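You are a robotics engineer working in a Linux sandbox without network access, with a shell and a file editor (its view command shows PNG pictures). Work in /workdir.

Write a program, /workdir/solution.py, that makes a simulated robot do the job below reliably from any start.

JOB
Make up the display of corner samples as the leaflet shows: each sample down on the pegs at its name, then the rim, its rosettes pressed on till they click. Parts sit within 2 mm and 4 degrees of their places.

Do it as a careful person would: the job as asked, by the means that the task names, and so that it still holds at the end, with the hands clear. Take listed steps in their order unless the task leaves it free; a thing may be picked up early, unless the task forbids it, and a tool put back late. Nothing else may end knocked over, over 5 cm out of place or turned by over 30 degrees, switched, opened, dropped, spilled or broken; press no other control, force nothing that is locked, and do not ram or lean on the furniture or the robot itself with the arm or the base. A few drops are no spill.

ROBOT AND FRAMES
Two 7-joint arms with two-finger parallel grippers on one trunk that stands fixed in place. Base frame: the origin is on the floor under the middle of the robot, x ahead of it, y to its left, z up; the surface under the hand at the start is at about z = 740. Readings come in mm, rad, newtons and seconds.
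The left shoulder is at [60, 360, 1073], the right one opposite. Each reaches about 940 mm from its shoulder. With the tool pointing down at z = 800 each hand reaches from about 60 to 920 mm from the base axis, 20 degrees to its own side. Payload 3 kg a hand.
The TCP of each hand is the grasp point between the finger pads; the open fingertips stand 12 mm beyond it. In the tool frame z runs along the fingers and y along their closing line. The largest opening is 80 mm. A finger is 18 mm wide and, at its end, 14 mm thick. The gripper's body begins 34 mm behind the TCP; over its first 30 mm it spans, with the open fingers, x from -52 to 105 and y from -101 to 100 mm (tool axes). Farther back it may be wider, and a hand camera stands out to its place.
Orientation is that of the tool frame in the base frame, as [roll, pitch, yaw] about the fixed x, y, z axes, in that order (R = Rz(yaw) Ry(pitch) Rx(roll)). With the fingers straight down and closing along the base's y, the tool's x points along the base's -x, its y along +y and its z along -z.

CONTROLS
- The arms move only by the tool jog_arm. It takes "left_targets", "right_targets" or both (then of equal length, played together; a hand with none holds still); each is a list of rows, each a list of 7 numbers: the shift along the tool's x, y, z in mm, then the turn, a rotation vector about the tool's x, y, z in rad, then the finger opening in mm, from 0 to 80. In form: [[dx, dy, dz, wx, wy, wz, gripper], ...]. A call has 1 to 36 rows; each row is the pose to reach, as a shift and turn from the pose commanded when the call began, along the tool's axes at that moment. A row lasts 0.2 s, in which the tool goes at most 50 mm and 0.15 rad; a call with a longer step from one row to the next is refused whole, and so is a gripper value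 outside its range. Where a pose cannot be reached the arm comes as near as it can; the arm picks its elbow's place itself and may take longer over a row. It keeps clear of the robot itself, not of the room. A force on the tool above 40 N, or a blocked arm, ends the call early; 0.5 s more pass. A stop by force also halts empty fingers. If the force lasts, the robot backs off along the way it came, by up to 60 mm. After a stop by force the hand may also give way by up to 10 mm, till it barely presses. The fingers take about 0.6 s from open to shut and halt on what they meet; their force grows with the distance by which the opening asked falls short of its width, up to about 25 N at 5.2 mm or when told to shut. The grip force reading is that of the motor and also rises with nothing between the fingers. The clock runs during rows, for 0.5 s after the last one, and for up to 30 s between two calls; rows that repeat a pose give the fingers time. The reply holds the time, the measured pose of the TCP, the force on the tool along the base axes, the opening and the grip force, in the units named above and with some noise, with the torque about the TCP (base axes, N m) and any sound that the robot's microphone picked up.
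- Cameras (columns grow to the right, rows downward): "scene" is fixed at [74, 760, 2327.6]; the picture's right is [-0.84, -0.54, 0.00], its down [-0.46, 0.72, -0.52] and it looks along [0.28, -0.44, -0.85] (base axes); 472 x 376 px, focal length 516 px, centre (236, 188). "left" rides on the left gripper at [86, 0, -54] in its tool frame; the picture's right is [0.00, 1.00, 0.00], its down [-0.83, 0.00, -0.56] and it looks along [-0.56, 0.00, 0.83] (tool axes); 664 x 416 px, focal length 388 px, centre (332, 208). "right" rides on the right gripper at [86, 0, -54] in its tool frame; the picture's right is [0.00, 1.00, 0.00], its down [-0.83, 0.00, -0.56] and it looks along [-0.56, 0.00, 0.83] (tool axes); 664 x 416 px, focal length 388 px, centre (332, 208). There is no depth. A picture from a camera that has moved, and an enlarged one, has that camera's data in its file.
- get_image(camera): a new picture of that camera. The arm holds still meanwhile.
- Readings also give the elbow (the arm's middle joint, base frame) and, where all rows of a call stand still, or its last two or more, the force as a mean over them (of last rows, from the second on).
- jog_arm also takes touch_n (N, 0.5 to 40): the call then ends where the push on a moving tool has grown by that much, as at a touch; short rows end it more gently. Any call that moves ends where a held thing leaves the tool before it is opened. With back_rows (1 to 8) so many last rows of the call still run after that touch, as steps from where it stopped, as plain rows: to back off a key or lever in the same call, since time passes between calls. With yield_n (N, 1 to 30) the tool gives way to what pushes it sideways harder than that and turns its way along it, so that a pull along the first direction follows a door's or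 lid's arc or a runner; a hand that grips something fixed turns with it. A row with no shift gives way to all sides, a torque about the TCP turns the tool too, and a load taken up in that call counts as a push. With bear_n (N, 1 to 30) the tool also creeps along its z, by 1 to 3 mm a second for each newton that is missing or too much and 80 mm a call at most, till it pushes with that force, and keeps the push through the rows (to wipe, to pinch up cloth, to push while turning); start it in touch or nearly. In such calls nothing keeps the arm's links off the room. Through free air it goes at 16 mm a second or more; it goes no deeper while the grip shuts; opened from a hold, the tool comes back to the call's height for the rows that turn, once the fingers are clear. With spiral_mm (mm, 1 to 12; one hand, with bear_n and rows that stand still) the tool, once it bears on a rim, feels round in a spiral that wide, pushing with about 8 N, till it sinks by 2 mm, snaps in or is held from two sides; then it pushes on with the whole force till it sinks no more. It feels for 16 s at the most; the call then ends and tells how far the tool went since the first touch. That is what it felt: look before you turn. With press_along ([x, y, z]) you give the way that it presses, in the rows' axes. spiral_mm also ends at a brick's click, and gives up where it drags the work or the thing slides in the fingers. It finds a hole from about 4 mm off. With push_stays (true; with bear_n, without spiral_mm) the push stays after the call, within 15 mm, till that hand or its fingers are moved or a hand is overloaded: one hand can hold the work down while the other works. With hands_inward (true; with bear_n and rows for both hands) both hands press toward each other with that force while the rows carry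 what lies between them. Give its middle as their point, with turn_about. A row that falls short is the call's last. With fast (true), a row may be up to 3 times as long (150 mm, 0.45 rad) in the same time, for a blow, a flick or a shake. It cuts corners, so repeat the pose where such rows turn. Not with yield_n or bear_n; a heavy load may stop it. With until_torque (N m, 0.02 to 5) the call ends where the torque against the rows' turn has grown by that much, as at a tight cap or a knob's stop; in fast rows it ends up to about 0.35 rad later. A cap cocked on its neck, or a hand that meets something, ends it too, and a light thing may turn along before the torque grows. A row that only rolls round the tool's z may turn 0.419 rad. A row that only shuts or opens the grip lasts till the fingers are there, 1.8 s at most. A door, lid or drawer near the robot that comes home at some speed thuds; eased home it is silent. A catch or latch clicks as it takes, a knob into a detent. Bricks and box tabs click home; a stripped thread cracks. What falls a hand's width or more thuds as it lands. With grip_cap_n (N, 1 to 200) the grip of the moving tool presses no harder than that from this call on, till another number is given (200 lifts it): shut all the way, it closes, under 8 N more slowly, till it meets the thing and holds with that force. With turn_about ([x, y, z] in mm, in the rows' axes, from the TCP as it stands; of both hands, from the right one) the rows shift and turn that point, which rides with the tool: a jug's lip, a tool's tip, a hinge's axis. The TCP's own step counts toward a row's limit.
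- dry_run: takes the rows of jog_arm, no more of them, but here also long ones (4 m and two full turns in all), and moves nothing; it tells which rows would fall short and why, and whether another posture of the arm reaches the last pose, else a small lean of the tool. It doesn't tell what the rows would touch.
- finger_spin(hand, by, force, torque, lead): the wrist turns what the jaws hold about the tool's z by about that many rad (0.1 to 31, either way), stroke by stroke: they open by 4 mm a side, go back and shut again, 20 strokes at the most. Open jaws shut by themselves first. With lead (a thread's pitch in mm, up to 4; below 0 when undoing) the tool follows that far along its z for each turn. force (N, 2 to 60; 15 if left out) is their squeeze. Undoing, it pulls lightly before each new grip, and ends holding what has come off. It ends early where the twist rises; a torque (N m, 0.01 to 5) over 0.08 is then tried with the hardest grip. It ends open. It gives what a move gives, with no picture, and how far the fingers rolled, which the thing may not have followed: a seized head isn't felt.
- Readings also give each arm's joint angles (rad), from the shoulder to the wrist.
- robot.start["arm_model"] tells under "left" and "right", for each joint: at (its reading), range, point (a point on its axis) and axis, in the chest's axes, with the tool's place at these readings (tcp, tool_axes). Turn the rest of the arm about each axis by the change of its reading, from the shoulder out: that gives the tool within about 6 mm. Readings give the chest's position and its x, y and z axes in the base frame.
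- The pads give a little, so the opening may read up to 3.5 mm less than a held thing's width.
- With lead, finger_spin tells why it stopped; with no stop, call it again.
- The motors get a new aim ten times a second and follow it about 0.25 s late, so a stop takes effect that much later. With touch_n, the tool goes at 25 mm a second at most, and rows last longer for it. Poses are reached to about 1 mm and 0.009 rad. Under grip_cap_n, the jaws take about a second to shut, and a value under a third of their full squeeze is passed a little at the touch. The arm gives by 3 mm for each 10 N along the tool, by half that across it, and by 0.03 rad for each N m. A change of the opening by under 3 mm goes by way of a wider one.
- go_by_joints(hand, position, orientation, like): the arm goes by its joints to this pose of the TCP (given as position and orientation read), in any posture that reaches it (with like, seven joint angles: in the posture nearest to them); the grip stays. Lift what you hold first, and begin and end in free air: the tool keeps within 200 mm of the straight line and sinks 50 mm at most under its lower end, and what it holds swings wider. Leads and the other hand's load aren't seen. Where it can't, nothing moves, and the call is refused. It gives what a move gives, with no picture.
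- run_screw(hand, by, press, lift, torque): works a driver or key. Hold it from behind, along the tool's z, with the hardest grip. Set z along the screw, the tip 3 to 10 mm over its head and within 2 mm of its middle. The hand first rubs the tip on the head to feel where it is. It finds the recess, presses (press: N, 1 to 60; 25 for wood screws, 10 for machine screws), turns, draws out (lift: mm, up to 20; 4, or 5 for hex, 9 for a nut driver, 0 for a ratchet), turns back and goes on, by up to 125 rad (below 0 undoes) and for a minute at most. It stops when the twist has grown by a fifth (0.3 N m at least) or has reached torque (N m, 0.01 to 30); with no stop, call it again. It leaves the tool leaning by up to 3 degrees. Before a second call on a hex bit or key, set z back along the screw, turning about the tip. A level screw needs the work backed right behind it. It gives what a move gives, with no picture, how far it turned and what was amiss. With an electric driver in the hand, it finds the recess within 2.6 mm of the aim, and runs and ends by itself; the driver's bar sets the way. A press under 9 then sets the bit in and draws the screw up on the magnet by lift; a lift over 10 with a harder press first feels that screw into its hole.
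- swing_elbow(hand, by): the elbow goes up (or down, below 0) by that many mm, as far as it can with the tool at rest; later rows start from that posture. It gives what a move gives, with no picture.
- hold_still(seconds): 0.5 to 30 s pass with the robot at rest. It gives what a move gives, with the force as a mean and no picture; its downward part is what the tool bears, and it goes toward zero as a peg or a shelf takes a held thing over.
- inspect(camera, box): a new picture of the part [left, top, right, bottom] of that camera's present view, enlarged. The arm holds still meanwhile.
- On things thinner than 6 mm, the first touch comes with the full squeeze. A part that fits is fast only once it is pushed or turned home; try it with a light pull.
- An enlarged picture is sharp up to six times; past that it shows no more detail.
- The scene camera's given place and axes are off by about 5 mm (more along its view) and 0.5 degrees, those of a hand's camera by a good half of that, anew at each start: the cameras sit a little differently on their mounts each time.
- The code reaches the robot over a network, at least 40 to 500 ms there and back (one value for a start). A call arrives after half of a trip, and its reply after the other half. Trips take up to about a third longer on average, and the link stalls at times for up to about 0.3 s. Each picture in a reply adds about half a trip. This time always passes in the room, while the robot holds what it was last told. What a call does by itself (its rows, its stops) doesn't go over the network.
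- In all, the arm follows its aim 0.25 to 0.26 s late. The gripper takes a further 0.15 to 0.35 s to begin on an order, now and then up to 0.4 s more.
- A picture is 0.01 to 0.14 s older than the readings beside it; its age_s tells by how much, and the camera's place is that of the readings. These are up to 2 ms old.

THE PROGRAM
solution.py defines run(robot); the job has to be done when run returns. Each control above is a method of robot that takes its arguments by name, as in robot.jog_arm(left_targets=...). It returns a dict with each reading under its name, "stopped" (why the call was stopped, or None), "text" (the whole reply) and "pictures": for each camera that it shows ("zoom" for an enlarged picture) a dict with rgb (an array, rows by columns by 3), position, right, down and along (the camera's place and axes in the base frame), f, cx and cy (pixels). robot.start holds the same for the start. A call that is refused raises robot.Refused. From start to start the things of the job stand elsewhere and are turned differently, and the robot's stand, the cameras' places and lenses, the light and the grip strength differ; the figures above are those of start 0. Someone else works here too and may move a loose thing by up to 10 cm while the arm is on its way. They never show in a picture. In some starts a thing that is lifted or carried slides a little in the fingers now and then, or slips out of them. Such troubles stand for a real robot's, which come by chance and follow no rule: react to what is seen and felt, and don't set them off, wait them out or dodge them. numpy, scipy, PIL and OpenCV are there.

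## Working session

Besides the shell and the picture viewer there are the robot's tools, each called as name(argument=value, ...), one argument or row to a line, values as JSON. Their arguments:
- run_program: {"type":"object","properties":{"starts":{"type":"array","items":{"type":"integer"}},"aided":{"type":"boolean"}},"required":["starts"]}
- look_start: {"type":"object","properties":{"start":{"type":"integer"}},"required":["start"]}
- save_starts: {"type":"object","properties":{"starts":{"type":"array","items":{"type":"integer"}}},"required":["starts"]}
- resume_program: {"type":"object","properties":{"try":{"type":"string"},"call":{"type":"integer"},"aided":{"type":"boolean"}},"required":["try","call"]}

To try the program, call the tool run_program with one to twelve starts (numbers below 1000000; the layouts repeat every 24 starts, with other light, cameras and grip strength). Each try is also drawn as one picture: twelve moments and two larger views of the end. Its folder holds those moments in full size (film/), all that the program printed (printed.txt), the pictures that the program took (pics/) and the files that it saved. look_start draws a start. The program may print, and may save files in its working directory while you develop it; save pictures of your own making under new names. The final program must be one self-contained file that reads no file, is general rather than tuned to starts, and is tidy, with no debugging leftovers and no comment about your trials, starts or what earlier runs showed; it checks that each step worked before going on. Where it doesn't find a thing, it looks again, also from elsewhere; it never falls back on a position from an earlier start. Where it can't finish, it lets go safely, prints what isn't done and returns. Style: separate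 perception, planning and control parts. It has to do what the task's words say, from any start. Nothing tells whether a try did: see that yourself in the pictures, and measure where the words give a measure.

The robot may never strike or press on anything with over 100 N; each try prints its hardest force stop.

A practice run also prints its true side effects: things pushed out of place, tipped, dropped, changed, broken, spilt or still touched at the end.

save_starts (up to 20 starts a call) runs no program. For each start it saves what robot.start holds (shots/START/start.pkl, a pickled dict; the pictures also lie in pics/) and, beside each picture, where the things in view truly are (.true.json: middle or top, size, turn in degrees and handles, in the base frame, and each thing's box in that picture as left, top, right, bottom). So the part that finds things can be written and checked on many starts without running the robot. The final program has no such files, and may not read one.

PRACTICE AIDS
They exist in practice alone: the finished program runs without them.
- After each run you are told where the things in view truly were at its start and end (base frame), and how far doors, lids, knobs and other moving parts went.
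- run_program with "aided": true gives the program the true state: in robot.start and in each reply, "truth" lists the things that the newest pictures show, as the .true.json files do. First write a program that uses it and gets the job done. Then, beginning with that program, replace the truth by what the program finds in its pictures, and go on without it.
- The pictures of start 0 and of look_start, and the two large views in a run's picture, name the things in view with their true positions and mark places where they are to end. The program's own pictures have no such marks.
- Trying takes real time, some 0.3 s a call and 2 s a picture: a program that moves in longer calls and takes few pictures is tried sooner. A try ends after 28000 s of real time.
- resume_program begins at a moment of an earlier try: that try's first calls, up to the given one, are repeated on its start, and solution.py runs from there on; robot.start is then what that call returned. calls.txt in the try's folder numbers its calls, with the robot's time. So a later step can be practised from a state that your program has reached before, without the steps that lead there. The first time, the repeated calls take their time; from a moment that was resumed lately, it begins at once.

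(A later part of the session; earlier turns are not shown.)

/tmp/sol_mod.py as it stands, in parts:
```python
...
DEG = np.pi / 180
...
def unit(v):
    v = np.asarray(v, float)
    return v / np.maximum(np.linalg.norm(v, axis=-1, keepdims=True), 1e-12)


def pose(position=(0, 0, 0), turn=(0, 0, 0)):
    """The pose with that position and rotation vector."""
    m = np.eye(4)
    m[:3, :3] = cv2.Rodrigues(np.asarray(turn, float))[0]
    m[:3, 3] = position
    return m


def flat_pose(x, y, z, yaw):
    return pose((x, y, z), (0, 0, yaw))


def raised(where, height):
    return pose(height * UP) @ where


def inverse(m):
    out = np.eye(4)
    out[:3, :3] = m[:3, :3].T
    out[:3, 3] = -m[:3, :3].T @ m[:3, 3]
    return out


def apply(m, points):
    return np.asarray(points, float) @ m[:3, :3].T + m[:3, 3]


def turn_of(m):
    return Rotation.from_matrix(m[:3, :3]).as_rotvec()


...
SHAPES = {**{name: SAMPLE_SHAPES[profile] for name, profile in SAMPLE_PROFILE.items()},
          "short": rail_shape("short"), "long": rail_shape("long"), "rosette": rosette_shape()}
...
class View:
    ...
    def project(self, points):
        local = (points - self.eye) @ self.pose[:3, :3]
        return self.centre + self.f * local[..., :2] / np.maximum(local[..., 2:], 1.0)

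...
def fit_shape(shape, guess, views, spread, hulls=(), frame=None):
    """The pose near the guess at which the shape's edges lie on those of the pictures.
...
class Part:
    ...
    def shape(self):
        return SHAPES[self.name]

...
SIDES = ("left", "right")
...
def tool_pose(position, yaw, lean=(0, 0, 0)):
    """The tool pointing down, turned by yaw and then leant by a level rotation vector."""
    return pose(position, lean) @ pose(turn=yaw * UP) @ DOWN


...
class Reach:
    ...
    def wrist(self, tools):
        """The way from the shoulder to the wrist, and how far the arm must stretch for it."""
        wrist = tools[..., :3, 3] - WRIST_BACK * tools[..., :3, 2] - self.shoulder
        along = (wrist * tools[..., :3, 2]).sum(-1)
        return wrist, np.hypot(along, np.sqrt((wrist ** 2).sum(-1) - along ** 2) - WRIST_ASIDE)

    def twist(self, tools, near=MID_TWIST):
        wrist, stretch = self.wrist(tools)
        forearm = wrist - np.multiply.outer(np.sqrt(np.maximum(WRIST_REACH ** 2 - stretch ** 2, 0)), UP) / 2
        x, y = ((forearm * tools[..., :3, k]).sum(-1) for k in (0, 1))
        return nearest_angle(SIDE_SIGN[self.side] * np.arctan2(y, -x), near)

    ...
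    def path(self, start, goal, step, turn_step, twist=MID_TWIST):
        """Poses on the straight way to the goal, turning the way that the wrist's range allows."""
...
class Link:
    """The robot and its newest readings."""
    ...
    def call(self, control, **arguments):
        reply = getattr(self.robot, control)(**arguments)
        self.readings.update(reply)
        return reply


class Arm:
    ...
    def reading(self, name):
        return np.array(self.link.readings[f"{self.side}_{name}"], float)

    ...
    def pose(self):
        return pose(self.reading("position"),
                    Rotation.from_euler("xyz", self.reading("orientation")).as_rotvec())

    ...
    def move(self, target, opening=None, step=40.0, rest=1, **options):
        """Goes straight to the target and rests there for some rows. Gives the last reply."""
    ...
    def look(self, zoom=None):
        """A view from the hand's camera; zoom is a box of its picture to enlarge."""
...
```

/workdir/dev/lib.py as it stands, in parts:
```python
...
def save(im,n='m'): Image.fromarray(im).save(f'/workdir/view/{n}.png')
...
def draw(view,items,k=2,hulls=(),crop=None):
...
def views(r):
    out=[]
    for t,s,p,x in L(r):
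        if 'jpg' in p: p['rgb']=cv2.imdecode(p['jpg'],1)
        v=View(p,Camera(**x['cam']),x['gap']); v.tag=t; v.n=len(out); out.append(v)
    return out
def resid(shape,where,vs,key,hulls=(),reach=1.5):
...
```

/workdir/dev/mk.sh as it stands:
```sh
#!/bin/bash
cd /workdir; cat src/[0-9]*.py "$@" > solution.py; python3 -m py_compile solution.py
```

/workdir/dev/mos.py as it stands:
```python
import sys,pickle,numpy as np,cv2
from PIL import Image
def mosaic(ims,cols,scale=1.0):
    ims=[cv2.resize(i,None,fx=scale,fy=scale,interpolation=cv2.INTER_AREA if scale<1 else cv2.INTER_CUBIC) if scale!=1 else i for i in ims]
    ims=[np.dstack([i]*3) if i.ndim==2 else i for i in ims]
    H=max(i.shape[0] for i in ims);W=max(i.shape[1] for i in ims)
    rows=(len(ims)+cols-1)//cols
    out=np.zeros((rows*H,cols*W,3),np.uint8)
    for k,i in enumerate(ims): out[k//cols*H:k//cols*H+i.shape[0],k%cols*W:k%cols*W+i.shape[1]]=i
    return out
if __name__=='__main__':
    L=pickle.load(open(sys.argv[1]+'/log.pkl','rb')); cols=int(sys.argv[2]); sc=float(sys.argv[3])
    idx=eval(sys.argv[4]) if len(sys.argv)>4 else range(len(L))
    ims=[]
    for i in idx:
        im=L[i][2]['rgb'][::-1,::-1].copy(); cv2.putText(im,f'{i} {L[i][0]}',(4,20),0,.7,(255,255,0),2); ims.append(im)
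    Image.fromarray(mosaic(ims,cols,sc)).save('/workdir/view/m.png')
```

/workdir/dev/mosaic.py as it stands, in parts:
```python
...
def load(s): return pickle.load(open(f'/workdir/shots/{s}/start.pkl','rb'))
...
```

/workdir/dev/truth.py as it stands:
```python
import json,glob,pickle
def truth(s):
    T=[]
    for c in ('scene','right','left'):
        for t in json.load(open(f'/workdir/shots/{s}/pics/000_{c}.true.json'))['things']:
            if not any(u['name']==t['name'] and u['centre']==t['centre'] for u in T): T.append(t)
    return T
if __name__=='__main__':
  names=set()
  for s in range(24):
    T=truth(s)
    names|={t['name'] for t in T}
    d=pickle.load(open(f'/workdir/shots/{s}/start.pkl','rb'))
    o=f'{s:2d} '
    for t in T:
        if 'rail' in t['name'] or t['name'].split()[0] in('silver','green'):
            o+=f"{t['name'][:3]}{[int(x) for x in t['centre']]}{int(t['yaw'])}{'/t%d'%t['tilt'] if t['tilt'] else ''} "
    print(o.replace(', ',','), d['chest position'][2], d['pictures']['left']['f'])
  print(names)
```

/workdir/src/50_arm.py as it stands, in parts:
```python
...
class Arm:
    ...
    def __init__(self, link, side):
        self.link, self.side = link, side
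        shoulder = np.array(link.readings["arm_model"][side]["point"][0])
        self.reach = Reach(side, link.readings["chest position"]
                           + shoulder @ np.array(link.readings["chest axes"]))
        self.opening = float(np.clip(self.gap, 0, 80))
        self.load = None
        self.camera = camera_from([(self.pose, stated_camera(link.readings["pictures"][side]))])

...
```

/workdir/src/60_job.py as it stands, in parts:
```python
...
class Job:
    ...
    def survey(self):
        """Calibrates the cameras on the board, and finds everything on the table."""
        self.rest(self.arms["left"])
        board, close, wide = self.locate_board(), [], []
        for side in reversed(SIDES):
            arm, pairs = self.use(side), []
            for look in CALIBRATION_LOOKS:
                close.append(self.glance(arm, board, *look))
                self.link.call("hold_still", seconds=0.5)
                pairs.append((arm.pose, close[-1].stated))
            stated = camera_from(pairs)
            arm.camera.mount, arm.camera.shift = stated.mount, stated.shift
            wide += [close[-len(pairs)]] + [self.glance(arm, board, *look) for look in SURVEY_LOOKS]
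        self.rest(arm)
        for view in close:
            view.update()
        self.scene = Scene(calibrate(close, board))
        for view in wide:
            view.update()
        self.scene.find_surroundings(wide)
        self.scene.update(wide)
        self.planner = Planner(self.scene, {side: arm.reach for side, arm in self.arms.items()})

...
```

```bash
cd /workdir; for s in 1 9; do echo == $s; grep -v "refit\|inhand" runs/019_start$s/trace.txt | cut -c1-210 | head -64; done
```

```text
== 1
[45] board [655.1 -65.8 754.5] y0.0 t0.0 leaf [202.1   0.6 -14.5] y0.0 t0.0 walls [-600] missing ['rosette'] [('rosette', array([ 880.4, -313. ,  746. ]), 0), ('rosette', array([ 921.7, -391.3,  746. ]), 0), ('
[181] find_missing () ['rosette'] -> [('rosette', '[ 881. -313.  740.] y0.0 t0.0'), ('rosette', '[ 921.7 -391.7  740. ] y-0.0 t0.0'), ('rosette', '[852.6 167.4 740. ] y-0.0 t0.0'), ('rosette', 'None')] pic 57
[189] MOVE silver left [583.5 234.7 751. ] y134.8 t0.0 spot [ 9. 70.] lean 0 open 34 c0.0 spare167 -> None [464.5 144.1 740. ] y135.0 t0.0 t 333.6
[196]   took gap 17.4 twist 115 q7 98 elbow [ 255.  356. 1336.]
[211] MOVE gold left [629.2 234.4 751. ] y134.9 t0.0 spot [ 9. 70.] lean 10 open 34 c0.4 spare147 -> 0 [720.4  83.  754.5] y-135.0 t0.0 t 369.1
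[218]   took gap 17.6 twist 125 q7 112 elbow [ 285.  388. 1308.]
[227]   lowered -0.7 F [-0.6 -1.4  0.3] T [0.01, 0.0, -0.01] xy [ 0.3 -0.6]
[233]   sits gold True (('[ 0.7  0.3 -0. ] r[-0.   0.  -0.1]', 0.5), 0.5, [63])
[242] MOVE green right [ 601.6 -345.   746.9] y135.3 t3.3 spot [70.  9.] lean 3 open 34 c0.0 spare137 -> None [ 453.2 -258.9  740. ] y90.0 t0.0 t 423.6
[249]   took gap 17.8 twist 130 q7 143 elbow [ 241. -298. 1341.]
[264] MOVE orange right [ 648.  -345.8  751. ] y135.0 t0.0 spot [70.  9.] lean 0 open 34 c0.0 spare140 -> None [ 453.1 -123.9  740. ] y90.0 t0.0 t 461.1
[271]   took gap 17.6 twist 129 q7 140 elbow [ 258. -291. 1325.]
[286] MOVE blue right [ 693.7 -345.5  751. ] y135.1 t0.0 spot [70.  9.] lean 0 open 34 c0.0 spare139 -> None [393. -64. 740.] y90.0 t0.0 t 498.9
[293]   took gap 17.5 twist 130 q7 140 elbow [ 280. -294. 1303.]
[308] MOVE black right [ 739.4 -345.8  751. ] y135.1 t0.0 spot [70.  9.] lean 0 open 34 c0.0 spare138 -> 0 [720.5  37.6 754.5] y-135.0 t0.0 t 537.4
[315]   took gap 17.6 twist 130 q7 140 elbow [ 305. -298. 1280.]
[324]   lowered -1.1 F [ 0.5  0.1 -0.2] T [-0.02, -0.03, -0.01] xy [0.2 0. ]
[330]   sits black True (('[ 0.9 -0.  -0. ] r[ 0.   0.  -0.4]', 0.64), 0.64, [76])
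[339] MOVE pink left [674.5 234.3 751. ] y134.7 t0.0 spot [ 9. 70.] lean 0 open 34 c0.0 spare161 -> None [344.6  54.  740. ] y135.0 t0.0 t 592.9
[346]   took gap 17.6 twist 118 q7 107 elbow [ 295.  340. 1300.]
[364] MOVE walnut right [720.2 234.7 751. ] y134.5 t0.0 spot [ 9. 70.] lean 20 open 34 c2.2 spare33 -> None [ 453.2 -307.9  740. ] y180.0 t0.0 t 640.8
[371]   took gap 17.7 twist 183 q7 177 elbow [ 308. -163. 1159.]
[390] MOVE red left [765.9 233.2 749.5] y135.2 t5.0 spot [ 9. 70.] lean 1 open 35 c0.4 spare125 -> None [452.8 322.1 740. ] y180.0 t0.0 t 693.3
[397]   took gap 17.5 twist 121 q7 101 elbow [ 344.  388. 1227.]
[412] MOVE red left [452.4 322.1 740. ] y-179.8 t0.0 spot [70.  9.] lean 0 open 34 c0.0 spare55 -> 0 [720.5  -7.9 754.5] y-135.0 t0.0 t 728.9
[419]   took gap 17.5 twist 172 q7 158 elbow [ 174.  365. 1376.]
[429]   lowered -0.7 F [-0.7 -1.   0.9] T [0.01, 0.0, -0.02] xy [-0.2  0.5]
[435]   sits red True (('[-0.9 -0.1 -0. ] r[-0.   0.  -0.8]', 0.54), 0.54, [89])
[445] MOVE pine right [ 784.9 -345.6  751. ] y135.0 t0.0 spot [70.  9.] lean 0 open 34 c0.0 spare127 -> None [ 307.1 -199.   740. ] y0.0 t0.0 t 787.2
[452]   took gap 17.7 twist 130 q7 147 elbow [ 321. -257. 1241.]
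[468] MOVE white right [ 830.2 -345.5  751. ] y135.0 t0.0 spot [70.  9.] lean 0 open 34 c0.0 spare82 -> None [ 367.3 -443.   740. ] y-90.0 t0.0 t 829.0
[475]   took gap 17.3 twist 130 q7 144 elbow [ 344. -270. 1206.]
[477]    !! 844.0 stopped in row 8 (right hand): the held thing left the tool; the commanded pose is now the measured one {}
[477] RECOVER the white sample slipped out of the fingers
[489]    !! 866.5 stopped in row 7 (right hand): the arm was blocked; the commanded pose is now the measured one {'the right forearm leant on something, up to 32 N': ''}
[489] RECOVER the right arm was stopped: stopped in row 7 (right hand): the arm was blocked; the commanded pose is now the measured one
[493]    !! 876.7 stopped in row 15 (right hand): the arm was blocked (forearm on something outside); the commanded pose is now the measured one {'the right forearm leant on something, up to 51 N': '', 'hardest
[493] RECOVER the right arm was stopped: stopped in row 15 (right hand): the arm was blocked (forearm on something outside); the commanded pose is now the measured one
[494]    !! 880.3 None {'hardest press of base, trunk or arm so far': '51 N'}
[495]    !! 881.8 None {'hardest press of base, trunk or arm so far': '51 N'}
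[497]    !! 885.5 None {'hardest press of base, trunk or arm so far': '51 N'}
[498]    !! 887.1 None {'hardest press of base, trunk or arm so far': '51 N'}
[500]    !! 890.2 None {'hardest press of base, trunk or arm so far': '51 N'}
[501]    !! 891.8 None {'hardest press of base, trunk or arm so far': '51 N'}
[503]    !! 894.3 None {'hardest press of base, trunk or arm so far': '51 N'}
[504]    !! 895.8 None {'hardest press of base, trunk or arm so far': '51 N'}
[506]    !! 897.9 None {'hardest press of base, trunk or arm so far': '51 N'}
[507]    !! 899.5 None {'hardest press of base, trunk or arm so far': '51 N'}
[509]    !! 901.1 None {'hardest press of base, trunk or arm so far': '51 N'}
[510]    !! 902.7 None {'hardest press of base, trunk or arm so far': '51 N'}
[512]    !! 904.8 None {'hardest press of base, trunk or arm so far': '51 N'}
[513]    !! 906.4 None {'hardest press of base, trunk or arm so far': '51 N'}
[515]    !! 908.8 None {'hardest press of base, trunk or arm so far': '51 N'}
[516]    !! 910.4 None {'hardest press of base, trunk or arm so far': '51 N'}
[518]    !! 912.0 None {'hardest press of base, trunk or arm so far': '51 N'}
[519]    !! 913.6 None {'hardest press of base, trunk or arm so far': '51 N'}
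[521]    !! 919.5 stopped in row 8 (right hand): the arm was blocked (forearm on something outside); the commanded pose is now the measured one {'the right forearm leant on something, up to 71 N': '', 'hardest 
[521] RECOVER the right arm was stopped: stopped in row 8 (right hand): the arm was blocked (forearm on something outside); the commanded pose is now the measured one
[522]    !! 922.3 None {'hardest press of base, trunk or arm so far': '51 N'}
[523]    !! 923.8 None {'hardest press of base, trunk or arm so far': '51 N'}
[525]    !! 927.6 None {'hardest press of base, trunk or arm so far': '51 N'}
[526]    !! 929.1 None {'hardest press of base, trunk or arm so far': '51 N'}
[528]    !! 932.3 None {'hardest press of base, trunk or arm so far': '51 N'}
[529]    !! 933.8 None {'hardest press of base, trunk or arm so far': '51 N'}
== 9
[45] board [654.7 -65.8 754. ] y-0.1 t0.0 leaf [193.6   5.  -14.5] y-0.6 t0.0 walls [-600] missing [] [('rosette', array([811.1, 264.9, 756.5]), 0), ('rosette', array([ 859.7, -304.9,  756.5]), 0), ('rosette', 
[51] MOVE silver left [581.8 225.5 750.5] y133.0 t0.0 spot [ 9. 70.] lean 0 open 34 c0.0 spare165 -> None [464.9 129.8 739.5] y135.0 t0.0 t 135.8
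[58]   took gap 17.5 twist 116 q7 92 elbow [ 265.  381. 1327.]
[73] MOVE gold left [627.  223.6 750.5] y133.0 t0.0 spot [ 9. 70.] lean 10 open 34 c0.4 spare146 -> 0 [720.6  82.8 754. ] y-135.1 t0.0 t 176.9
[80]   took gap 17.4 twist 126 q7 107 elbow [ 290.  407. 1299.]
[89]   lowered -0.7 F [0.2 0.7 2.6] T [0.02, 0.16, -0.03] xy [-0.2  0. ]
[95]   sits gold True (('[-0.4  0.2 -0. ] r[0.  0.  0.4]', 0.57), 0.57, [21])
[104] MOVE green right [ 602.2 -345.7  750.5] y134.9 t0.0 spot [70.  9.] lean 0 open 34 c0.0 spare142 -> None [ 452.3 -258.2  739.5] y90.0 t0.0 t 239.3
[111]   took gap 17.4 twist 128 q7 134 elbow [ 240. -324. 1342.]
[126] MOVE orange right [ 647.7 -345.9  750.5] y134.8 t0.0 spot [70.  9.] lean 0 open 34 c0.0 spare141 -> None [ 452.6 -138.2  739.5] y90.0 t0.0 t 282.0
[133]   took gap 17.7 twist 129 q7 134 elbow [ 265. -315. 1325.]
[148] MOVE blue right [ 693.2 -345.9  750.5] y134.8 t0.0 spot [70.  9.] lean 0 open 34 c0.0 spare140 -> None [404.5 -20.  739.5] y135.0 t0.0 t 325.5
[155]   took gap 17.4 twist 129 q7 135 elbow [ 285. -313. 1309.]
[170] MOVE black right [ 738.8 -345.7  750.5] y134.8 t0.0 spot [70.  9.] lean 0 open 34 c0.0 spare139 -> 0 [720.5  37.4 754. ] y-135.1 t0.0 t 369.2
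[177]   took gap 17.9 twist 129 q7 135 elbow [ 305. -313. 1283.]
[186]   lowered -0.7 F [2.8 0.2 0.4] T [0.03, -0.01, -0.02] xy [-0.2 -0.5]
[192]   sits black True (('[-0.5  0.6 -0. ] r[ 0.  0. -0.]', 0.77), 0.77, [34])
[201] MOVE pink left [672.8 222.5 750.5] y133.0 t0.0 spot [ 9. 70.] lean 0 open 34 c0.0 spare160 -> None [453.6 236.8 739.5] y90.0 t0.0 t 432.2
[208]   took gap 17.2 twist 119 q7 103 elbow [ 295.  352. 1295.]
[227] MOVE walnut right [718.2 221.6 750.5] y133.0 t0.0 spot [ 9. 70.] lean 10 open 34 c1.6 spare23 -> None [ 452.  -307.2  739.5] y180.0 t0.0 t 487.9
[234]   took gap 17.4 twist 181 q7 174 elbow [ 315. -162. 1139.]
[257] MOVE red left [763.8 219.4 750.5] y133.1 t0.0 spot [ 9. 70.] lean 20 open 34 c1.8 spare87 -> 0 [720.4  -8.1 754. ] y-135.1 t0.0 t 553.1
[264]   took gap 17.8 twist 130 q7 153 elbow [ 315.  193. 1188.]
[273]   lowered -0.3 F [-0.3  0.6  3.1] T [-0.05, -0.02, 0.05] xy [0.9 0.1]
[274]    !! 585.7 stopped in row 1 (left hand): the force on the tool passed its limit at 40 N (the readings are from after the stop); the commanded pose is now the measured one {}
[279]   sits red True (('[ 0.6  0.5 -0. ] r[-0.   0.   0.1]', 0.6), 0.6, [45])
[288] MOVE pine right [ 784.2 -345.7  750.5] y134.9 t0.0 spot [70.  9.] lean 0 open 34 c0.0 spare128 -> None [ 306.5 -198.   739.5] y0.0 t0.0 t 614.8
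[295]   took gap 17.7 twist 130 q7 101 elbow [ 335. -490. 1199.]
[297]    !! 632.3 stopped in row 9 (right hand): the held thing left the tool; the commanded pose is now the measured one {}
[297] RECOVER the pine sample slipped out of the fingers
[304] find_missing (array([ 566.8, -299.7,  820. ]),) ['pine'] -> [('pine', '[ 683.1 -321.   750.5] y110.3 t0.0')] pic 50
[311] MOVE white right [ 829.6 -345.8  750.5] y134.9 t0.0 spot [70.  9.] lean 0 open 34 c0.0 spare83 -> None [ 306.5 -198.   739.5] y0.0 t0.0 t 665.5
[318]   took gap 17.8 twist 130 q7 104 elbow [ 356. -473. 1160.]
[334] MOVE white right [ 306.5 -197.6  739.5] y-0.1 t0.0 spot [ 9. 70.] lean 0 open 34 c0.0 spare105 -> 0 [720.2 -53.5 754. ] y-135.1 t0.0 t 712.5
[341]   took gap 17.5 twist 48 q7 -5 elbow [ 261. -445. 1316.]
[350]   lowered -0.6 F [ 0.2 -0.3 -0.5] T [0.0, -0.01, 0.01] xy [0.3 0.2]
[356]   sits white True (('[-0.3  0.6 -0. ] r[ 0.   0.  -0.3]', 0.67), 0.67, [56])
[358]    !! 760.0 stopped in row 4 (right hand): the arm was blocked (forearm on something outside); the commanded pose is now the measured one {'the right forearm leant on something, up to 20 N': ''}
[358] RECOVER the right arm was stopped: stopped in row 4 (right hand): the arm was blocked (forearm on something outside); the commanded pose is now the measured one
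[359]    !! 764.7 None {'the right forearm leant on something, up to 11 N': ''}
[365] find_missing (array([ 551.3, -169.1,  868.2]),) [] -> [] pic 59
[366]    !! 778.4 stopped in row 9 (right hand): the arm was blocked (forearm on something outside); the commanded pose is now the measured one {'the right forearm leant on something, up to 34 N': ''}
[366] RECOVER the right arm was stopped: stopped in row 9 (right hand): the arm was blocked (forearm on something outside); the commanded pose is now the measured one
[367]    !! 781.4 stopped in row 4 (right hand): the arm was blocked (forearm on something outside); the commanded pose is now the measured one {'the right forearm leant on something, up to 37 N': '', 'hardest 
[367] RECOVER the right arm was stopped: stopped in row 4 (right hand): the arm was blocked (forearm on something outside); the commanded pose is now the measured one
[368]    !! 785.9 None {'hardest press of base, trunk or arm so far': '34 N'}
[369]    !! 787.6 None {'hardest press of base, trunk or arm so far': '34 N'}
[371]    !! 791.9 None {'hardest press of base, trunk or arm so far': '34 N'}
[372]    !! 793.7 None {'hardest press of base, trunk or arm so far': '34 N'}
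[373] find_missing (array([ 489.5, -196. ,  933.3]),) [] -> [] pic 61
[374]    !! 796.6 stopped in row 4 (right hand): the arm was blocked (forearm on something outside); the commanded pose is now the measured one {'the right forearm leant on something, up to 24 N': '', 'hardest 
[374] RECOVER the right arm was stopped: stopped in row 4 (right hand): the arm was blocked (forearm on something outside); the commanded pose is now the measured one
[375]    !! 797.7 stopped in row 2 (right hand): the arm was blocked; the commanded pose is now the measured one {'the right forearm leant on something, up to 20 N': '', 'hardest press of base, trunk or arm so 
[375] RECOVER the right arm was stopped: stopped in row 2 (right hand): the arm was blocked; the commanded pose is now the measured one
[376]    !! 798.9 stopped in row 2 (right hand): the arm was blocked; the commanded pose is now the measured one {'the right forearm leant on something, up to 27 N': '', 'hardest press of base, trunk or arm so 
[376] RECOVER the right arm was stopped: stopped in row 2 (right hand): the arm was blocked; the commanded pose is now the measured one
[377]    !! 800.1 stopped in row 2 (right hand): the arm was blocked; the commanded pose is now the measured one {'the right forearm leant on something, up to 17 N': '', 'hardest press of base, trunk or arm so 
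[377] RECOVER the right arm was stopped: stopped in row 2 (right hand): the arm was blocked; the commanded pose is now the measured one
[378]    !! 801.3 stopped in row 2 (right hand): the arm was blocked; the commanded pose is now the measured one {'the right forearm leant on something, up to 23 N': '', 'hardest press of base, trunk or arm so 
[378] RECOVER the right arm was stopped: stopped in row 2 (right hand): the arm was blocked; the commanded pose is now the measured one
[379]    !! 802.5 stopped in row 3 (right hand): the arm was blocked; the commanded pose is now the measured one {'the right forearm leant on something, up to 24 N': '', 'hardest press of base, trunk or arm so 
[379] RECOVER the end
[380]    !! 803.5 stopped in row 2 (right hand): the arm was blocked (forearm on something outside); the commanded pose is now the measured one {'the right forearm leant on something, up to 26 N': '', 'hardest 
[380] END real 985
```

View /workdir/runs/019_start3/film.png

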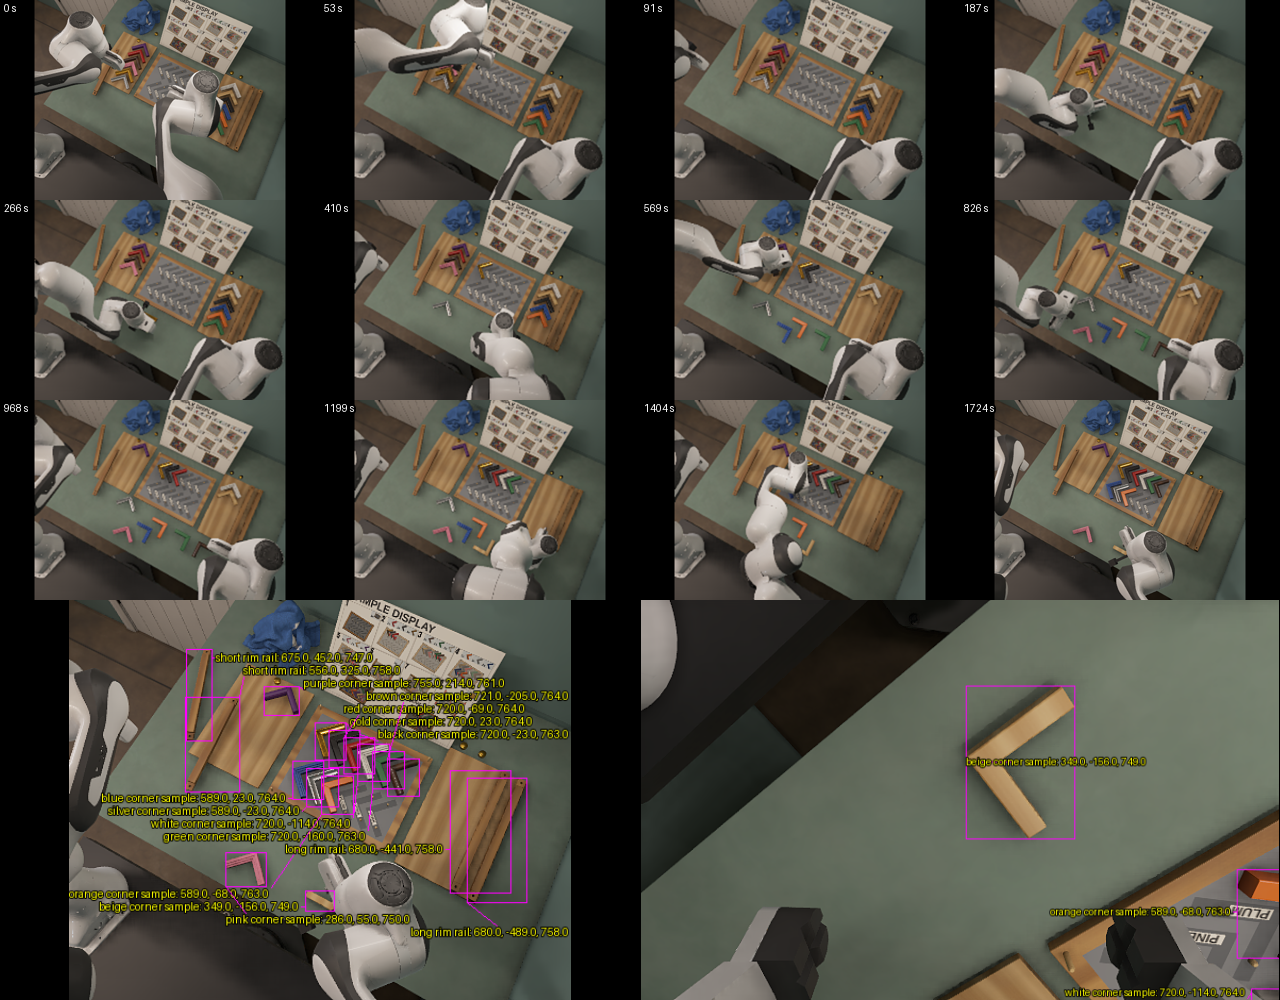

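```bash
cd /workdir && tail -qn1 runs/019_*/trace.txt; ls runs/019_start9/pics | wc -l; grep -c get_image runs/019_start9/calls.txt; python3 - <<'EOF'
import pickle,numpy as np
s=pickle.load(open('/workdir/shots/0/start.pkl','rb'))
m=s['arm_model']['right']
for k,v in m.items(): print(k,np.round(v,3).tolist())
print(s['right_joint angles'], s['right_position'])
EOF
grep -h "took" runs/019_start3/trace.txt | cut -c1-100 | awk '{print $6,$8,$9,$10,$11,$12,$13}' | tr '\n' ';'
```

```text
[545] END real 1173
[872] END real 2026
[660] END real 1550
[380] END real 985
128
61
at [0.247, -0.127, 0.091, 2.246, 0.014, 1.023, 0.33]
range [[-2.862, 2.862], [-1.728, 1.728], [-2.862, 2.862], [0.105, 3.037], [-2.862, 2.862], [-0.576, 3.124], [-3.648, 2.077]]
point [[60.0, -360.0, 0.0], [60.0, -360.0, 0.0], [21.1, -369.8, 313.4], [98.3, -342.6, 323.9], [448.6, -221.5, 194.2], [448.6, -221.5, 194.2], [531.9, -192.9, 87.2]]
axis [[0.0, 0.0, 1.0], [-0.244, 0.97, 0.0], [-0.123, -0.031, 0.992], [-0.331, 0.944, -0.012], [0.808, 0.277, -0.521], [-0.324, 0.946, 0.0], [-0.0, 0.0, -1.0]]
-66 -71 elbow [ 246. 307. 1335.];123 108 elbow [ 293. 379. 1300.];131 89 elbow [ 308. 365. 1286.];129 126 elbow [ 244. -350. 1341.];129 125 elbow [ 264. -351. 1325.];129 126 elbow [ 288. -352. 1306.];130 127 elbow [ 308. -346. 1284.];116 83 elbow [ 326. 444. 1245.];184 173 elbow [ 331. -187. 1137.];119 88 elbow [ 362. 451. 1159.];-19 -63 elbow [ 214. 402. 1356.];59 17 elbow [ 202. 370. 1366.];60 26 elbow [ 198. 352. 1368.];61 28 elbow [ 198. 347. 1370.];34 8 elbow [ 221. 348. 1355.];130 146 elbow [ 322. -264. 1245.];131 144 elbow [ 345. -274. 1207.];15 51 elbow [ 215. -288. 1352.];161 172 elbow [ 164. -301. 1377.];-87 -50 elbow [ 200. -257. 1349.];169 180 elbow [ 168. -322. 1379.];170 181 elbow [ 170. -320. 1379.];131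 138 elbow [ 145. -236. 1364.];194 205 elbow [ 181. 236. 1351.];143 94 elbow [ 282. -452. 1292.];Traceback (most recent call last):
  File "<stdin>", line 4, in <module>
    return _wrapfunc(a, 'round', decimals=decimals, out=out)
    return _wrapit(obj, method, *args, **kwds)
    result = getattr(arr, method)(*args, **kwds)
numpy._core._exceptions._UFuncOutputCastingError: Cannot cast ufunc 'multiply' output from dtype('float64') to dtype('bool') with casting rule 'same_kind'
```

```bash
cd /workdir && for s in 3 8; do echo == $s; grep "MOVE\|RECOVER\|sits\|lowered\|find_missing\|board\|40 N" runs/019_start$s/trace.txt | grep -v "was stopped" | cut -c1-330 | sed -E 's/ +/ /g' | awk '/MOVE/{print $1,$3,$4,$(NF-8),$NF; next}{print}' | cut -c1-330 | head -60; done
```

```text
== 3
[45] board [654.7 -66.1 754.4] y0.0 t0.0 leaf [202.3 0.3 -14.5] y0.0 t0.0 walls [-600] missing [] [('rosette', array([ 890.6, -365. , 745.9]), 0), ('rosette', array([815.2, 260.9, 756.9]), 0), ('rosette', array([ 889. , -308.4, 745.9]), 0), ('rosette', array([909.3, 192.3, 745.9]), 0)]
[51] silver left -> 132.5
[55] RECOVER the left arm can't take up its pose
[64] silver left -> 159.7
[87] gold left -> 202.0
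[102] RECOVER the left arm can't take up its pose
[118] gold left -> 259.4
[125] RECOVER the gold sample slipped out of the fingers
[137] find_missing (array([424.6, -6.2, 793.6]),) ['gold'] -> [('gold', '[445.5 21.8 739.9] y-179.2 t0.0')] pic 28
[146] gold left -> 320.4
[162] lowered -0.8 F [-0.4 -1. 2.9] T [0.01, 0.04, 0.0] xy [0.2 0.9]
[168] sits gold True (('[ 0.4 0.3 -0. ] r[-0. 0. -0.2]', 0.66), 0.66, [31])
[178] green right None 382.7
[200] orange right None 424.4
[222] blue right -> 466.3
[244] black right -> 508.9
[260] lowered 2.3 F [ 0.8 0. -1. ] T [0.0, 0.05, -0.01] xy [-0.5 0.2]
[266] sits black True (('[-0.2 0.1 -0. ] r[-0. -0. 0.3]', 0.79), 0.79, [44])
[275] pink left -> 569.5
[300] walnut right None 622.7
[326] red left -> 679.3
[348] red left -> 721.2
[370] red left -> 759.3
[374] RECOVER the left arm can't take up its pose
[382] red left -> 780.4
[404] red left -> 818.9
[426] red left -> 857.5
[448] red left -> 896.0
[452] RECOVER the left arm can't take up its pose
[464] red left -> 923.8
[480] lowered -2.1 F [-1. 1.8 0.5] T [0.07, 0.02, 0.03] xy [-0.1 -0.3]
[486] sits red True (('[-0. -0.5 -0. ] r[-0. -0. -0.4]', 0.57), 0.57, [74])
[496] pine right None 986.0
[519] white right None 1032.5
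[543] white right -> 1081.2
[559] lowered -0.3 F [0.7 1. 1.8] T [-0.02, 0.04, 0.0] xy [-0.4 -0.2]
[565] sits white True (('[-0.6 -0.1 -0. ] r[0. 0. 0.2]', 0.75), 0.75, [84])
[572] green right -> 1137.4
[589] lowered -0.4 F [-1.8 -0.4 2.4] T [-0.01, -0.04, -0.03] xy [ 0. -0.2]
[595] sits green True (('[-0.1 -0.3 -0. ] r[-0. 0. 0.2]', 0.67), 0.67, [88])
[601] walnut right None 1191.7
[628] walnut right None 1254.4
[657] walnut right 0 1313.3
[674] lowered -0.8 F [0. 1.3 0.4] T [-0.04, 0.0, 0.03] xy [-0.2 -0. ]
[680] sits walnut True (('[-0.6 -0.3 -0. ] r[0. 0. 0.5]', 0.62), 0.62, [99])
[688] blue right -> 1374.3
[705] lowered -0.5 F [2.3 2.1 1.1] T [0.04, -0.01, 0.0] xy [-0.3 -0.3]
[711] sits blue True (('[-0.6 -0.2 -0. ] r[-0. 0. 0.1]', 0.75), 0.75, [103])
[718] find_missing (array([ 423.7, -336.3, 1047.5]),) [] -> [] pic 106
[737] find_missing (array([ 324.2, -405.5, 958.2]),) [] -> [] pic 111
[742] RECOVER the silver sample is not where it was
[748] find_missing (array([423.9, 128.4, 748.9]),) [] -> [] pic 114
[755] silver left -> 1512.3
[759] RECOVER the left arm can't take up its pose
[767] silver left -> 1533.2
[783] lowered -0.3 F [ 0.7 -1.2 0.4] T [-0.05, 0.01, -0.01] xy [-0.3 0.5]
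[789] sits silver True (('[ 0.1 -0.2 -0. ] r[0. 0. 0.2]', 0.56), 0.56, [119])
[799] find_missing (array([ 404.9, -336. , 1035.7]),) [] -> [] pic 122
[806] orange right -> 1607.8
[823] lowered 4.8 F [-0.7 0.4 0.2] T [-0.02, -0.02, -0.01] xy [ 1.1 -1.2]
== 8
[45] board [655.2 -65.4 754. ] y0.0 t0.0 leaf [184.4 19.2 -14.5] y-1.1 t0.0 walls [-599] missing [] [('rosette', array([ 905.1, -303.9, 745.5]), 0), ('rosette', array([815.5, 298.1, 756.5]), 0), ('rosette', array([808.2, 204.5, 756.5]), 0), ('rosette', array([ 904.3, -438.8, 745.5]), 0)]
[51] silver left -> 129.4
[73] gold left 0 167.5
[89] lowered -0.9 F [0.4 0.5 2. ] T [0.05, 0.04, 0.01] xy [ 0. -0.3]
[95] sits gold True (('[-0.5 0.6 -0. ] r[0. 0. 0.7]', 0.51), 0.51, [21])
[104] green right None 225.5
[126] orange right None 264.9
[148] blue right -> 305.0
[170] black right 0 346.3
[186] lowered 4.0 F [-0.1 -0.6 0.4] T [-0.02, 0.05, 0.01] xy [ 0.2 -0. ]
[195] lowered -0.7 F [0. 0. 0.3] T [0.02, 0.0, 0.0] xy [-0. -0.3]
[201] sits black True (('[ 0.3 0.4 -0. ] r[0. 0. 0.1]', 0.73), 0.73, [35])
[210] pink left -> 419.2
[235] walnut right None 469.8
[261] red left -> 523.6
[274] !! 547.5 stopped in row 9 (left hand): the force on the tool passed its limit at 40 N (the readings are from after the stop); the commanded pose is now the measured one {}
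[285] red left 0 571.4
[302] lowered -1.0 F [-0.5 0.2 1.8] T [0.04, 0.02, 0.02] xy [0.2 0.1]
[308] sits red True (('[-0.7 0.6 -0. ] r[-0. 0. -0.2]', 0.56), 0.56, [48])
[318] pine right None 634.7
[340] white right None 674.5
[344] RECOVER the right arm can't take up its pose
[352] white right None 695.8
[374] white right 0 735.7
[391] lowered -0.3 F [-0.1 -0.2 2.9] T [0.07, 0.05, 0.0] xy [-0. -0.4]
[397] sits white True (('[-0. 0.1 0. ] r[0. 0. 0.3]', 0.75), 0.75, [60])
[404] green right 0 791.0
[421] lowered -0.5 F [-0.2 0.3 0. ] T [0.02, -0.04, 0.02] xy [0.2 0.4]
[427] sits green True (('[ 0.2 0.7 -0. ] r[-0. 0. 0.2]', 0.7), 0.7, [64])
[433] walnut right None 842.7
[454] walnut right None 878.1
[476] walnut right None 915.4
[501] walnut right [ 957.1
[517] lowered -0.9 F [-1.3 -0.6 3.8] T [-0.04, -0.06, -0.05] xy [ 0.4 -0.4]
[523] sits walnut True (('[ 0.1 0.3 -0. ] r[0. 0. 0.2]', 0.65), 0.65, [78])
[531] blue right 0 1012.7
[548] lowered -0.6 F [0.5 0.2 0.3] T [-0.02, -0.01, -0.03] xy [-0. -0.1]
[554] sits blue True (('[-0.1 0.1 -0. ] r[-0. 0. 0.2]', 0.71), 0.71, [82])
[562] silver left 0 1070.4
[578] lowered 0.2 F [-2. 0.4 -0.3] T [-0.03, 0.03, 0.02] xy [ 0.3 -0.1]
[584] sits silver True (('[0.3 0.2 0. ] r[0. 0. 0.]', 0.65), 0.65, [86])
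[593] find_missing (array([ 404.2, -352.1, 1045.9]),) [] -> [] pic 89
[600] orange right 0 1139.2
[617] lowered -0.0 F [-0.2 0.1 0.1] T [-0.03, 0.01, -0.02] xy [0.2 0.2]
[623] sits orange True (('[ 0.5 0.4 -0. ] r[-0. 0. 0.2]', 0.66), 0.66, [92])
[630] find_missing (array([ 488.3, -237.6, 985.6]),) [] -> [] pic 95
[659] RECOVER the end
```

```bash
cd /workdir && python3 - <<'EOF'
import pickle,numpy as np
s=pickle.load(open('/workdir/shots/0/start.pkl','rb'))
m=s['arm_model']['right']
for k,v in m.items():
    if k not in('at','range','point','axis'): print(k,v)
print([k for k in s['arm_model'] if k not in('left','right')])
EOF
sed -n 50,58p runs/019_start3/calls.txt; grep -n "^\[\(5[1-5]\|9[0-9]\|10[0-2]\|11[0-9]\|12[0-5]\)\]" runs/019_start3/trace.txt | cut -c1-200;  grep -n "^\[\(2[67][0-9]\|28[0-5]\)\]" runs/019_start8/trace.txt | cut -c1-220; grep -n "^\[\(3[2-9][0-9]\)\]" runs/019_start3/trace.txt | cut -c1-180 | head -20; ls runs/019_start9/pics | head -12
```

```text
slides [False, False, False, False, False, False, False]
tcp [531.9, -192.9, -12.8]
tool_axes [[-1.0, -0.0005, 0.0001], [-0.0005, 1.0, 0.0], [-0.0001, 0.0, -1.0]]
[]
50 132.5 s jog_arm
51 132.7 s get_image
52 135.1 s jog_arm
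53 136.6 s jog_arm
54 138.1 s jog_arm
55 139.7 s jog_arm
56 141.7 s jog_arm
57 143.4 s jog_arm
58 148.0 s jog_arm
3:[51]   refit silver True [ 0.1 -0.4 -0. ] r[ 0.  -0.  -0.2] q0.65 pics [15, 16]
4:[51] MOVE silver left [587.2 213.7 750.9] y135.0 t0.0 spot [ 9. 70.] lean 0 open 34 c0.0 spare172 -> None [464.2 128.8 739.9] y135.0 t0.0 t 132.5
5:[55] RECOVER the left arm can't take up its pose
14:[94]   took gap 17.7 twist 123 q7 108 elbow [ 293.  379. 1300.]
15:[98]   inhand True d [ 0.3 -0.3  0.2] r [0.06, -0.09, -0.21] [0.89, 0.89] pic 22
16:[102] RECOVER the left arm can't take up its pose
18:[115]   refit gold True [-1.6  0.1 -0. ] r[-0.  -0.   0.1] q0.70 pics [24]
19:[118]   refit gold True [ 1.6  0.  -0. ] r[-0.  0.  0.] q0.74 pics [24, 25]
20:[118] MOVE gold left [453.   22.4 739.9] y179.9 t0.0 spot [70.  9.] lean 0 open 34 c0.0 spare113 -> 0 [720.1  82.7 754.4] y-135.0 t0.0 t 259.4
21:[125]    !! 272.7 stopped in row 8 (left hand): the held thing left the tool; the commanded pose is now the measured one {}
22:[125] RECOVER the gold sample slipped out of the fingers
49:[261]   refit red True [-0.4 -0.5  0. ] r[ 0.  -0.  -0.4] q0.68 pics [42, 43]
50:[261] MOVE red left [766.6 252.5 749.6] y130.7 t5.6 spot [ 9. 70.] lean 0 open 35 c0.5 spare134 -> None [453.1 311.6 739.5] y90.0 t0.0 t 523.6
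51:[268]   took gap 17.4 twist 127 q7 106 elbow [ 338.  399. 1234.]
52:[272]   inhand True d [-0.3  0.   0.7] r [-0.0, 0.17, -0.25] [0.95, 0.8] pic 44
53:[274]    !! 547.5 stopped in row 9 (left hand): the force on the tool passed its limit at 40 N (the readings are from after the stop); the commanded pose is now the measured one {}
54:[282]   refit red True [-0.   0.3 -0. ] r[-0.  0.  0.] q0.74 pics [45]
55:[285]   refit red True [ 0.  -0.4 -0. ] r[-0.   0.  -0.2] q0.69 pics [45, 46]
56:[285] MOVE red left [453.9 311.4 739.5] y90.1 t0.0 spot [70.  9.] lean 0 open 34 c0.1 spare44 -> 0 [720.6  -7.5 754. ] y-135.0 t0.0 t 571.4
64:[323]   refit red True [ 0.5 -1.3 -3.5] r[ 1.   4.8 -0. ] q0.75 pics [51]
65:[326]   refit red True [-0.1 -0.1  0. ] r[ 0. -0. -0.] q0.80 pics [51, 52]
66:[326] MOVE red left [770.  212.2 749.3] y135.2 t4.9 spot [ 9. 70.] lean 1 open 35 c0.3 spare116 -> None [336.6 246.8 739.9] y-90.0 t0.0 t 679.3
67:[333]   took gap 17.6 twist 119 q7 88 elbow [ 362.  451. 1159.]
68:[337]   inhand True d [-0.5  0.   0.4] r [-0.01, 0.81, 0.17] [0.96, 0.66] pic 53
69:[345]   refit red True [-0.6 -0.3 -1.4] r[ 3.  -2.7 -0. ] q0.80 pics [54]
70:[348]   refit red True [ 0.1  0.2 -0. ] r[-0.  -0.  -0.2] q0.83 pics [54, 55]
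71:[348] MOVE red left [336.5 246.3 735.8] y-90.5 t4.0 spot [ 9. 70.] lean 3 open 34 c0.0 spare115 -> None [336.6 246.8 739.9] y-90.0 t0.0 t 721.2
72:[355]   took gap 17.6 twist -19 q7 -63 elbow [ 214.  402. 1356.]
73:[359]   inhand True d [ 0.1 -0.2  0.6] r [0.03, 1.32, -0.62] [0.96, 0.97] pic 56
74:[367]   refit red True [-1.8 -0.7 -1.4] r[ 3.1 -2.7  0.5] q0.79 pics [57]
75:[370]   refit red True [ 0.1  0.  -0. ] r[-0.  -0.  -0.1] q0.84 pics [57, 58]
76:[370] MOVE red left [336.1 245.5 735.7] y-89.7 t4.1 spot [ 9. 70.] lean 3 open 34 c0.0 spare114 -> None [336.6 246.8 739.9] y-90.0 t0.0 t 759.3
77:[374] RECOVER the left arm can't take up its pose
78:[379]   refit red True [ 0.1 -0.2 -0. ] r[0.  0.  0.1] q0.89 pics [59]
79:[382]   refit red True [ 0.   0.1 -0. ] r[0.  0.  0.2] q0.83 pics [59, 60]
80:[382] MOVE red left [336.  245.3 735.7] y-89.5 t4.1 spot [70.  9.] lean 3 open 34 c0.2 spare89 -> None [336.6 246.8 739.9] y-90.0 t0.0 t 780.4
81:[389]   took gap 17.7 twist 59 q7 17 elbow [ 202.  370. 1366.]
82:[393]   inhand True d [ 0.3  0.  -0.2] r [-0.03, 2.05, -0.07] [0.96, 0.97] pic 61
000_left.json
000_left.png
000_right.json
000_right.png
000_scene.json
000_scene.png
003_right.json
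003_right.png
006_right.json
006_right.png
010_right.json
010_right.png
```

```bash
cd /workdir/dev && cat > /tmp/t1.py <<'EOF'
import sys; sys.path.insert(0,'/workdir/dev')
from lib import *
V=views('019_start3')
vs=[V[54],V[55]]; sh=SHAPES['red']
g=flat_pose(336.6,246.8,739.9,-np.pi/2)
f=fit_shape(sh,g,vs,[3,3,0,0,0,.04]); print(f.pose[:3,3],f.quality)
f2=fit_shape(sh,f.pose,vs,[3,3,4,0,0,.04]); print(f2.pose[:3,3],f2.quality)
ims=[]
for v in vs:
    im=draw(v,[(sh,f.pose)],k=3); c=((v.size-v.project(apply(f.pose,sh.middle)))*3).astype(int)
    x=np.clip(c[0]-350,0,im.shape[1]-700); y=np.clip(c[1]-330,0,im.shape[0]-660); ims.append(im[y:y+660,x:x+700])
save(np.hstack(ims))
key=lambda q,t,o:(round(min(q[0],q[1]),1),round(q[2],1),bool(o)) if abs(t[2])<.01 and max(abs(t[:2]))>.99 and max(q[:2])<84 else None
for v in vs: print(v.n); resid(sh,f.pose,[v],key,reach=2.5)
EOF
python3 /tmp/t1.py
```

```text
[335.83 246.7  739.9 ] 0.7472882882117371
[336.06 246.73 739.16] 0.7765767244422909
54
    (np.float64(0.0), np.float64(0.0), True) 56 -0.35 0.13
    (np.float64(18.0), np.float64(13.3), True) 44 -0.36 0.19
55
    (np.float64(0.0), np.float64(0.0), True) 27 -0.08 0.03
    (np.float64(0.0), np.float64(13.3), True) 28 0.01 0.11
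    (np.float64(16.6), np.float64(16.6), True) 21 -0.35 0.15
    (np.float64(18.0), np.float64(13.3), True) 22 -0.44 0.27
```

View /workdir/view/m.png

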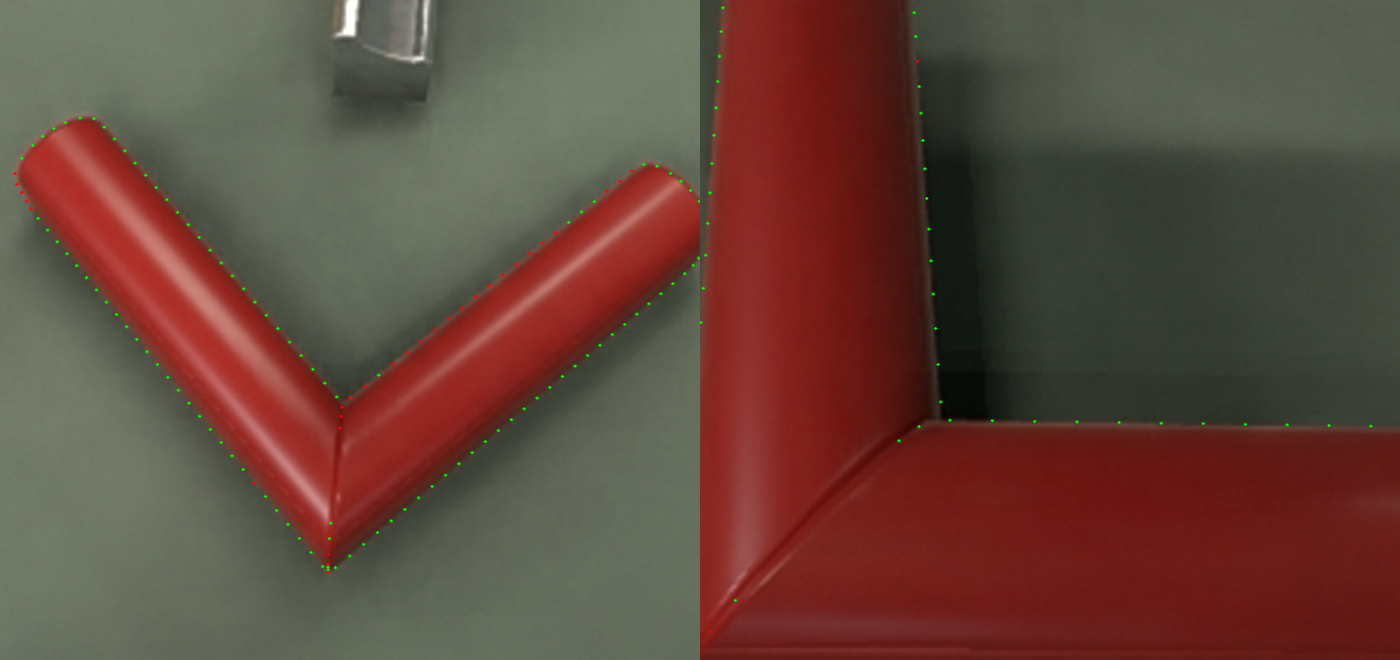

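```bash
cd /workdir && cat > dev/x8.py <<'EOF'


np.set_printoptions(precision=2,suppress=True,linewidth=200)
import time
def run(robot):
    F=open('trace.txt','w')
    def tr(*a): print(*a,file=F,flush=True)
    link=Link(robot); arms={s:Arm(link,s) for s in SIDES}
    def st(a,tag,T=None):
        e=a.reading('elbow')-a.reach.shoulder; w=a.reach.wrist(a.pose)[0]
        lat=np.cross(unit(w*[1,1,0]),e)[2]
        x='' if T is None else f'miss {(a.pose-T)[:3,3]} {turn_of(inverse(T)@a.pose)*1000}'
        tr(f"{link.readings['time_s']:.1f}",tag,'q',a.reading('joint angles'),'lat',round(lat),x)
    a=arms['right']; arms['left'].move(tool_pose((400,400,1080),0))
    def fk_model(side):
        return link.readings['arm_model'][side]
    M=fk_model('right'); at=np.array(M['at']); P=np.array(M['point']); A=np.array(M['axis']); A=unit(A)
    chest=np.eye(4); chest[:3,:3]=np.array(link.readings['chest axes']).T; chest[:3,3]=link.readings['chest position']
    T0=np.eye(4); T0[:3,:3]=np.array(M['tool_axes']).T; T0[:3,3]=M['tcp']
    def fk(q):
        m=chest
        for p,ax,d in zip(P,A,q-at): m=m@pose(p,ax*d)@pose(-p)
        return m@T0
    def ik(T):
        az=np.arctan2(*(a.reach.wrist(T)[0][1::-1]))
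        def res(q):
            e=inverse(T)@fk(q); return np.r_[e[:3,3],200*turn_of(e),100*q[2]]
        return least_squares(res,[az,.3,0,2,0,.8,-a.reach.twist(T)]).x
    home=tool_pose((400,-400,1080),0)
    poses=[home,tool_pose((720,200,830),-150*DEG,(0,0,0)),tool_pose((450,-300,830),-130*DEG),home,tool_pose((780,-330,830),135*DEG),tool_pose((320,-200,830),0),tool_pose((700,-60,830),-90*DEG)]
    for T in poses:
        t0=time.time(); r=a.move(T,rest=4); st(a,f'jog {r["stopped"]} real{time.time()-t0:.1f}',T)
    for k in range(3):
        a.move(T,step=10,rest=3,touch_n=10); st(a,' align',T)
    t0=time.time(); r=link.call('swing_elbow',hand='right',by=150); st(a,f'swing real{time.time()-t0:.1f}',T); tr(r['text'][:260].replace('\n',' | '))
    for T in poses[::-1]:
        q=ik(T); t0=time.time()
        try:
            r=link.call('go_by_joints',hand='right',position=T[:3,3].tolist(),orientation=Rotation.from_matrix(T[:3,:3]).as_euler('xyz').tolist(),like=q.tolist())
            st(a,f'joints {r["stopped"]} real{time.time()-t0:.1f} dq{np.abs(q-a.reading("joint angles")).max():.2f}',T)
        except robot.Refused as e: tr('refused',e,q)
    tr(r['text'][:200].replace('\n',' | '))
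    a.move(home); a=arms['left']
    for T in (tool_pose((580,260,800),-40*DEG),tool_pose((580,260,800),135*DEG),tool_pose((340,240,800),90*DEG)):
        a.move(raised(T,30)); a.move(T,step=9,rest=4); st(a,'L',T)
        for k in range(4):
            t0=time.time(); a.move(T,step=10,rest=3,touch_n=10); tr('    ',(a.pose-T)[:3,3],turn_of(inverse(T)@a.pose)*1000,round(time.time()-t0,1))
    t0=time.time(); link.call('hold_still',seconds=10); tr('hold10',time.time()-t0)
    t0=time.time(); a.look(); tr('pic',time.time()-t0)
EOF
dev/mk.sh dev/x8.py
```

```text
(no output)
```

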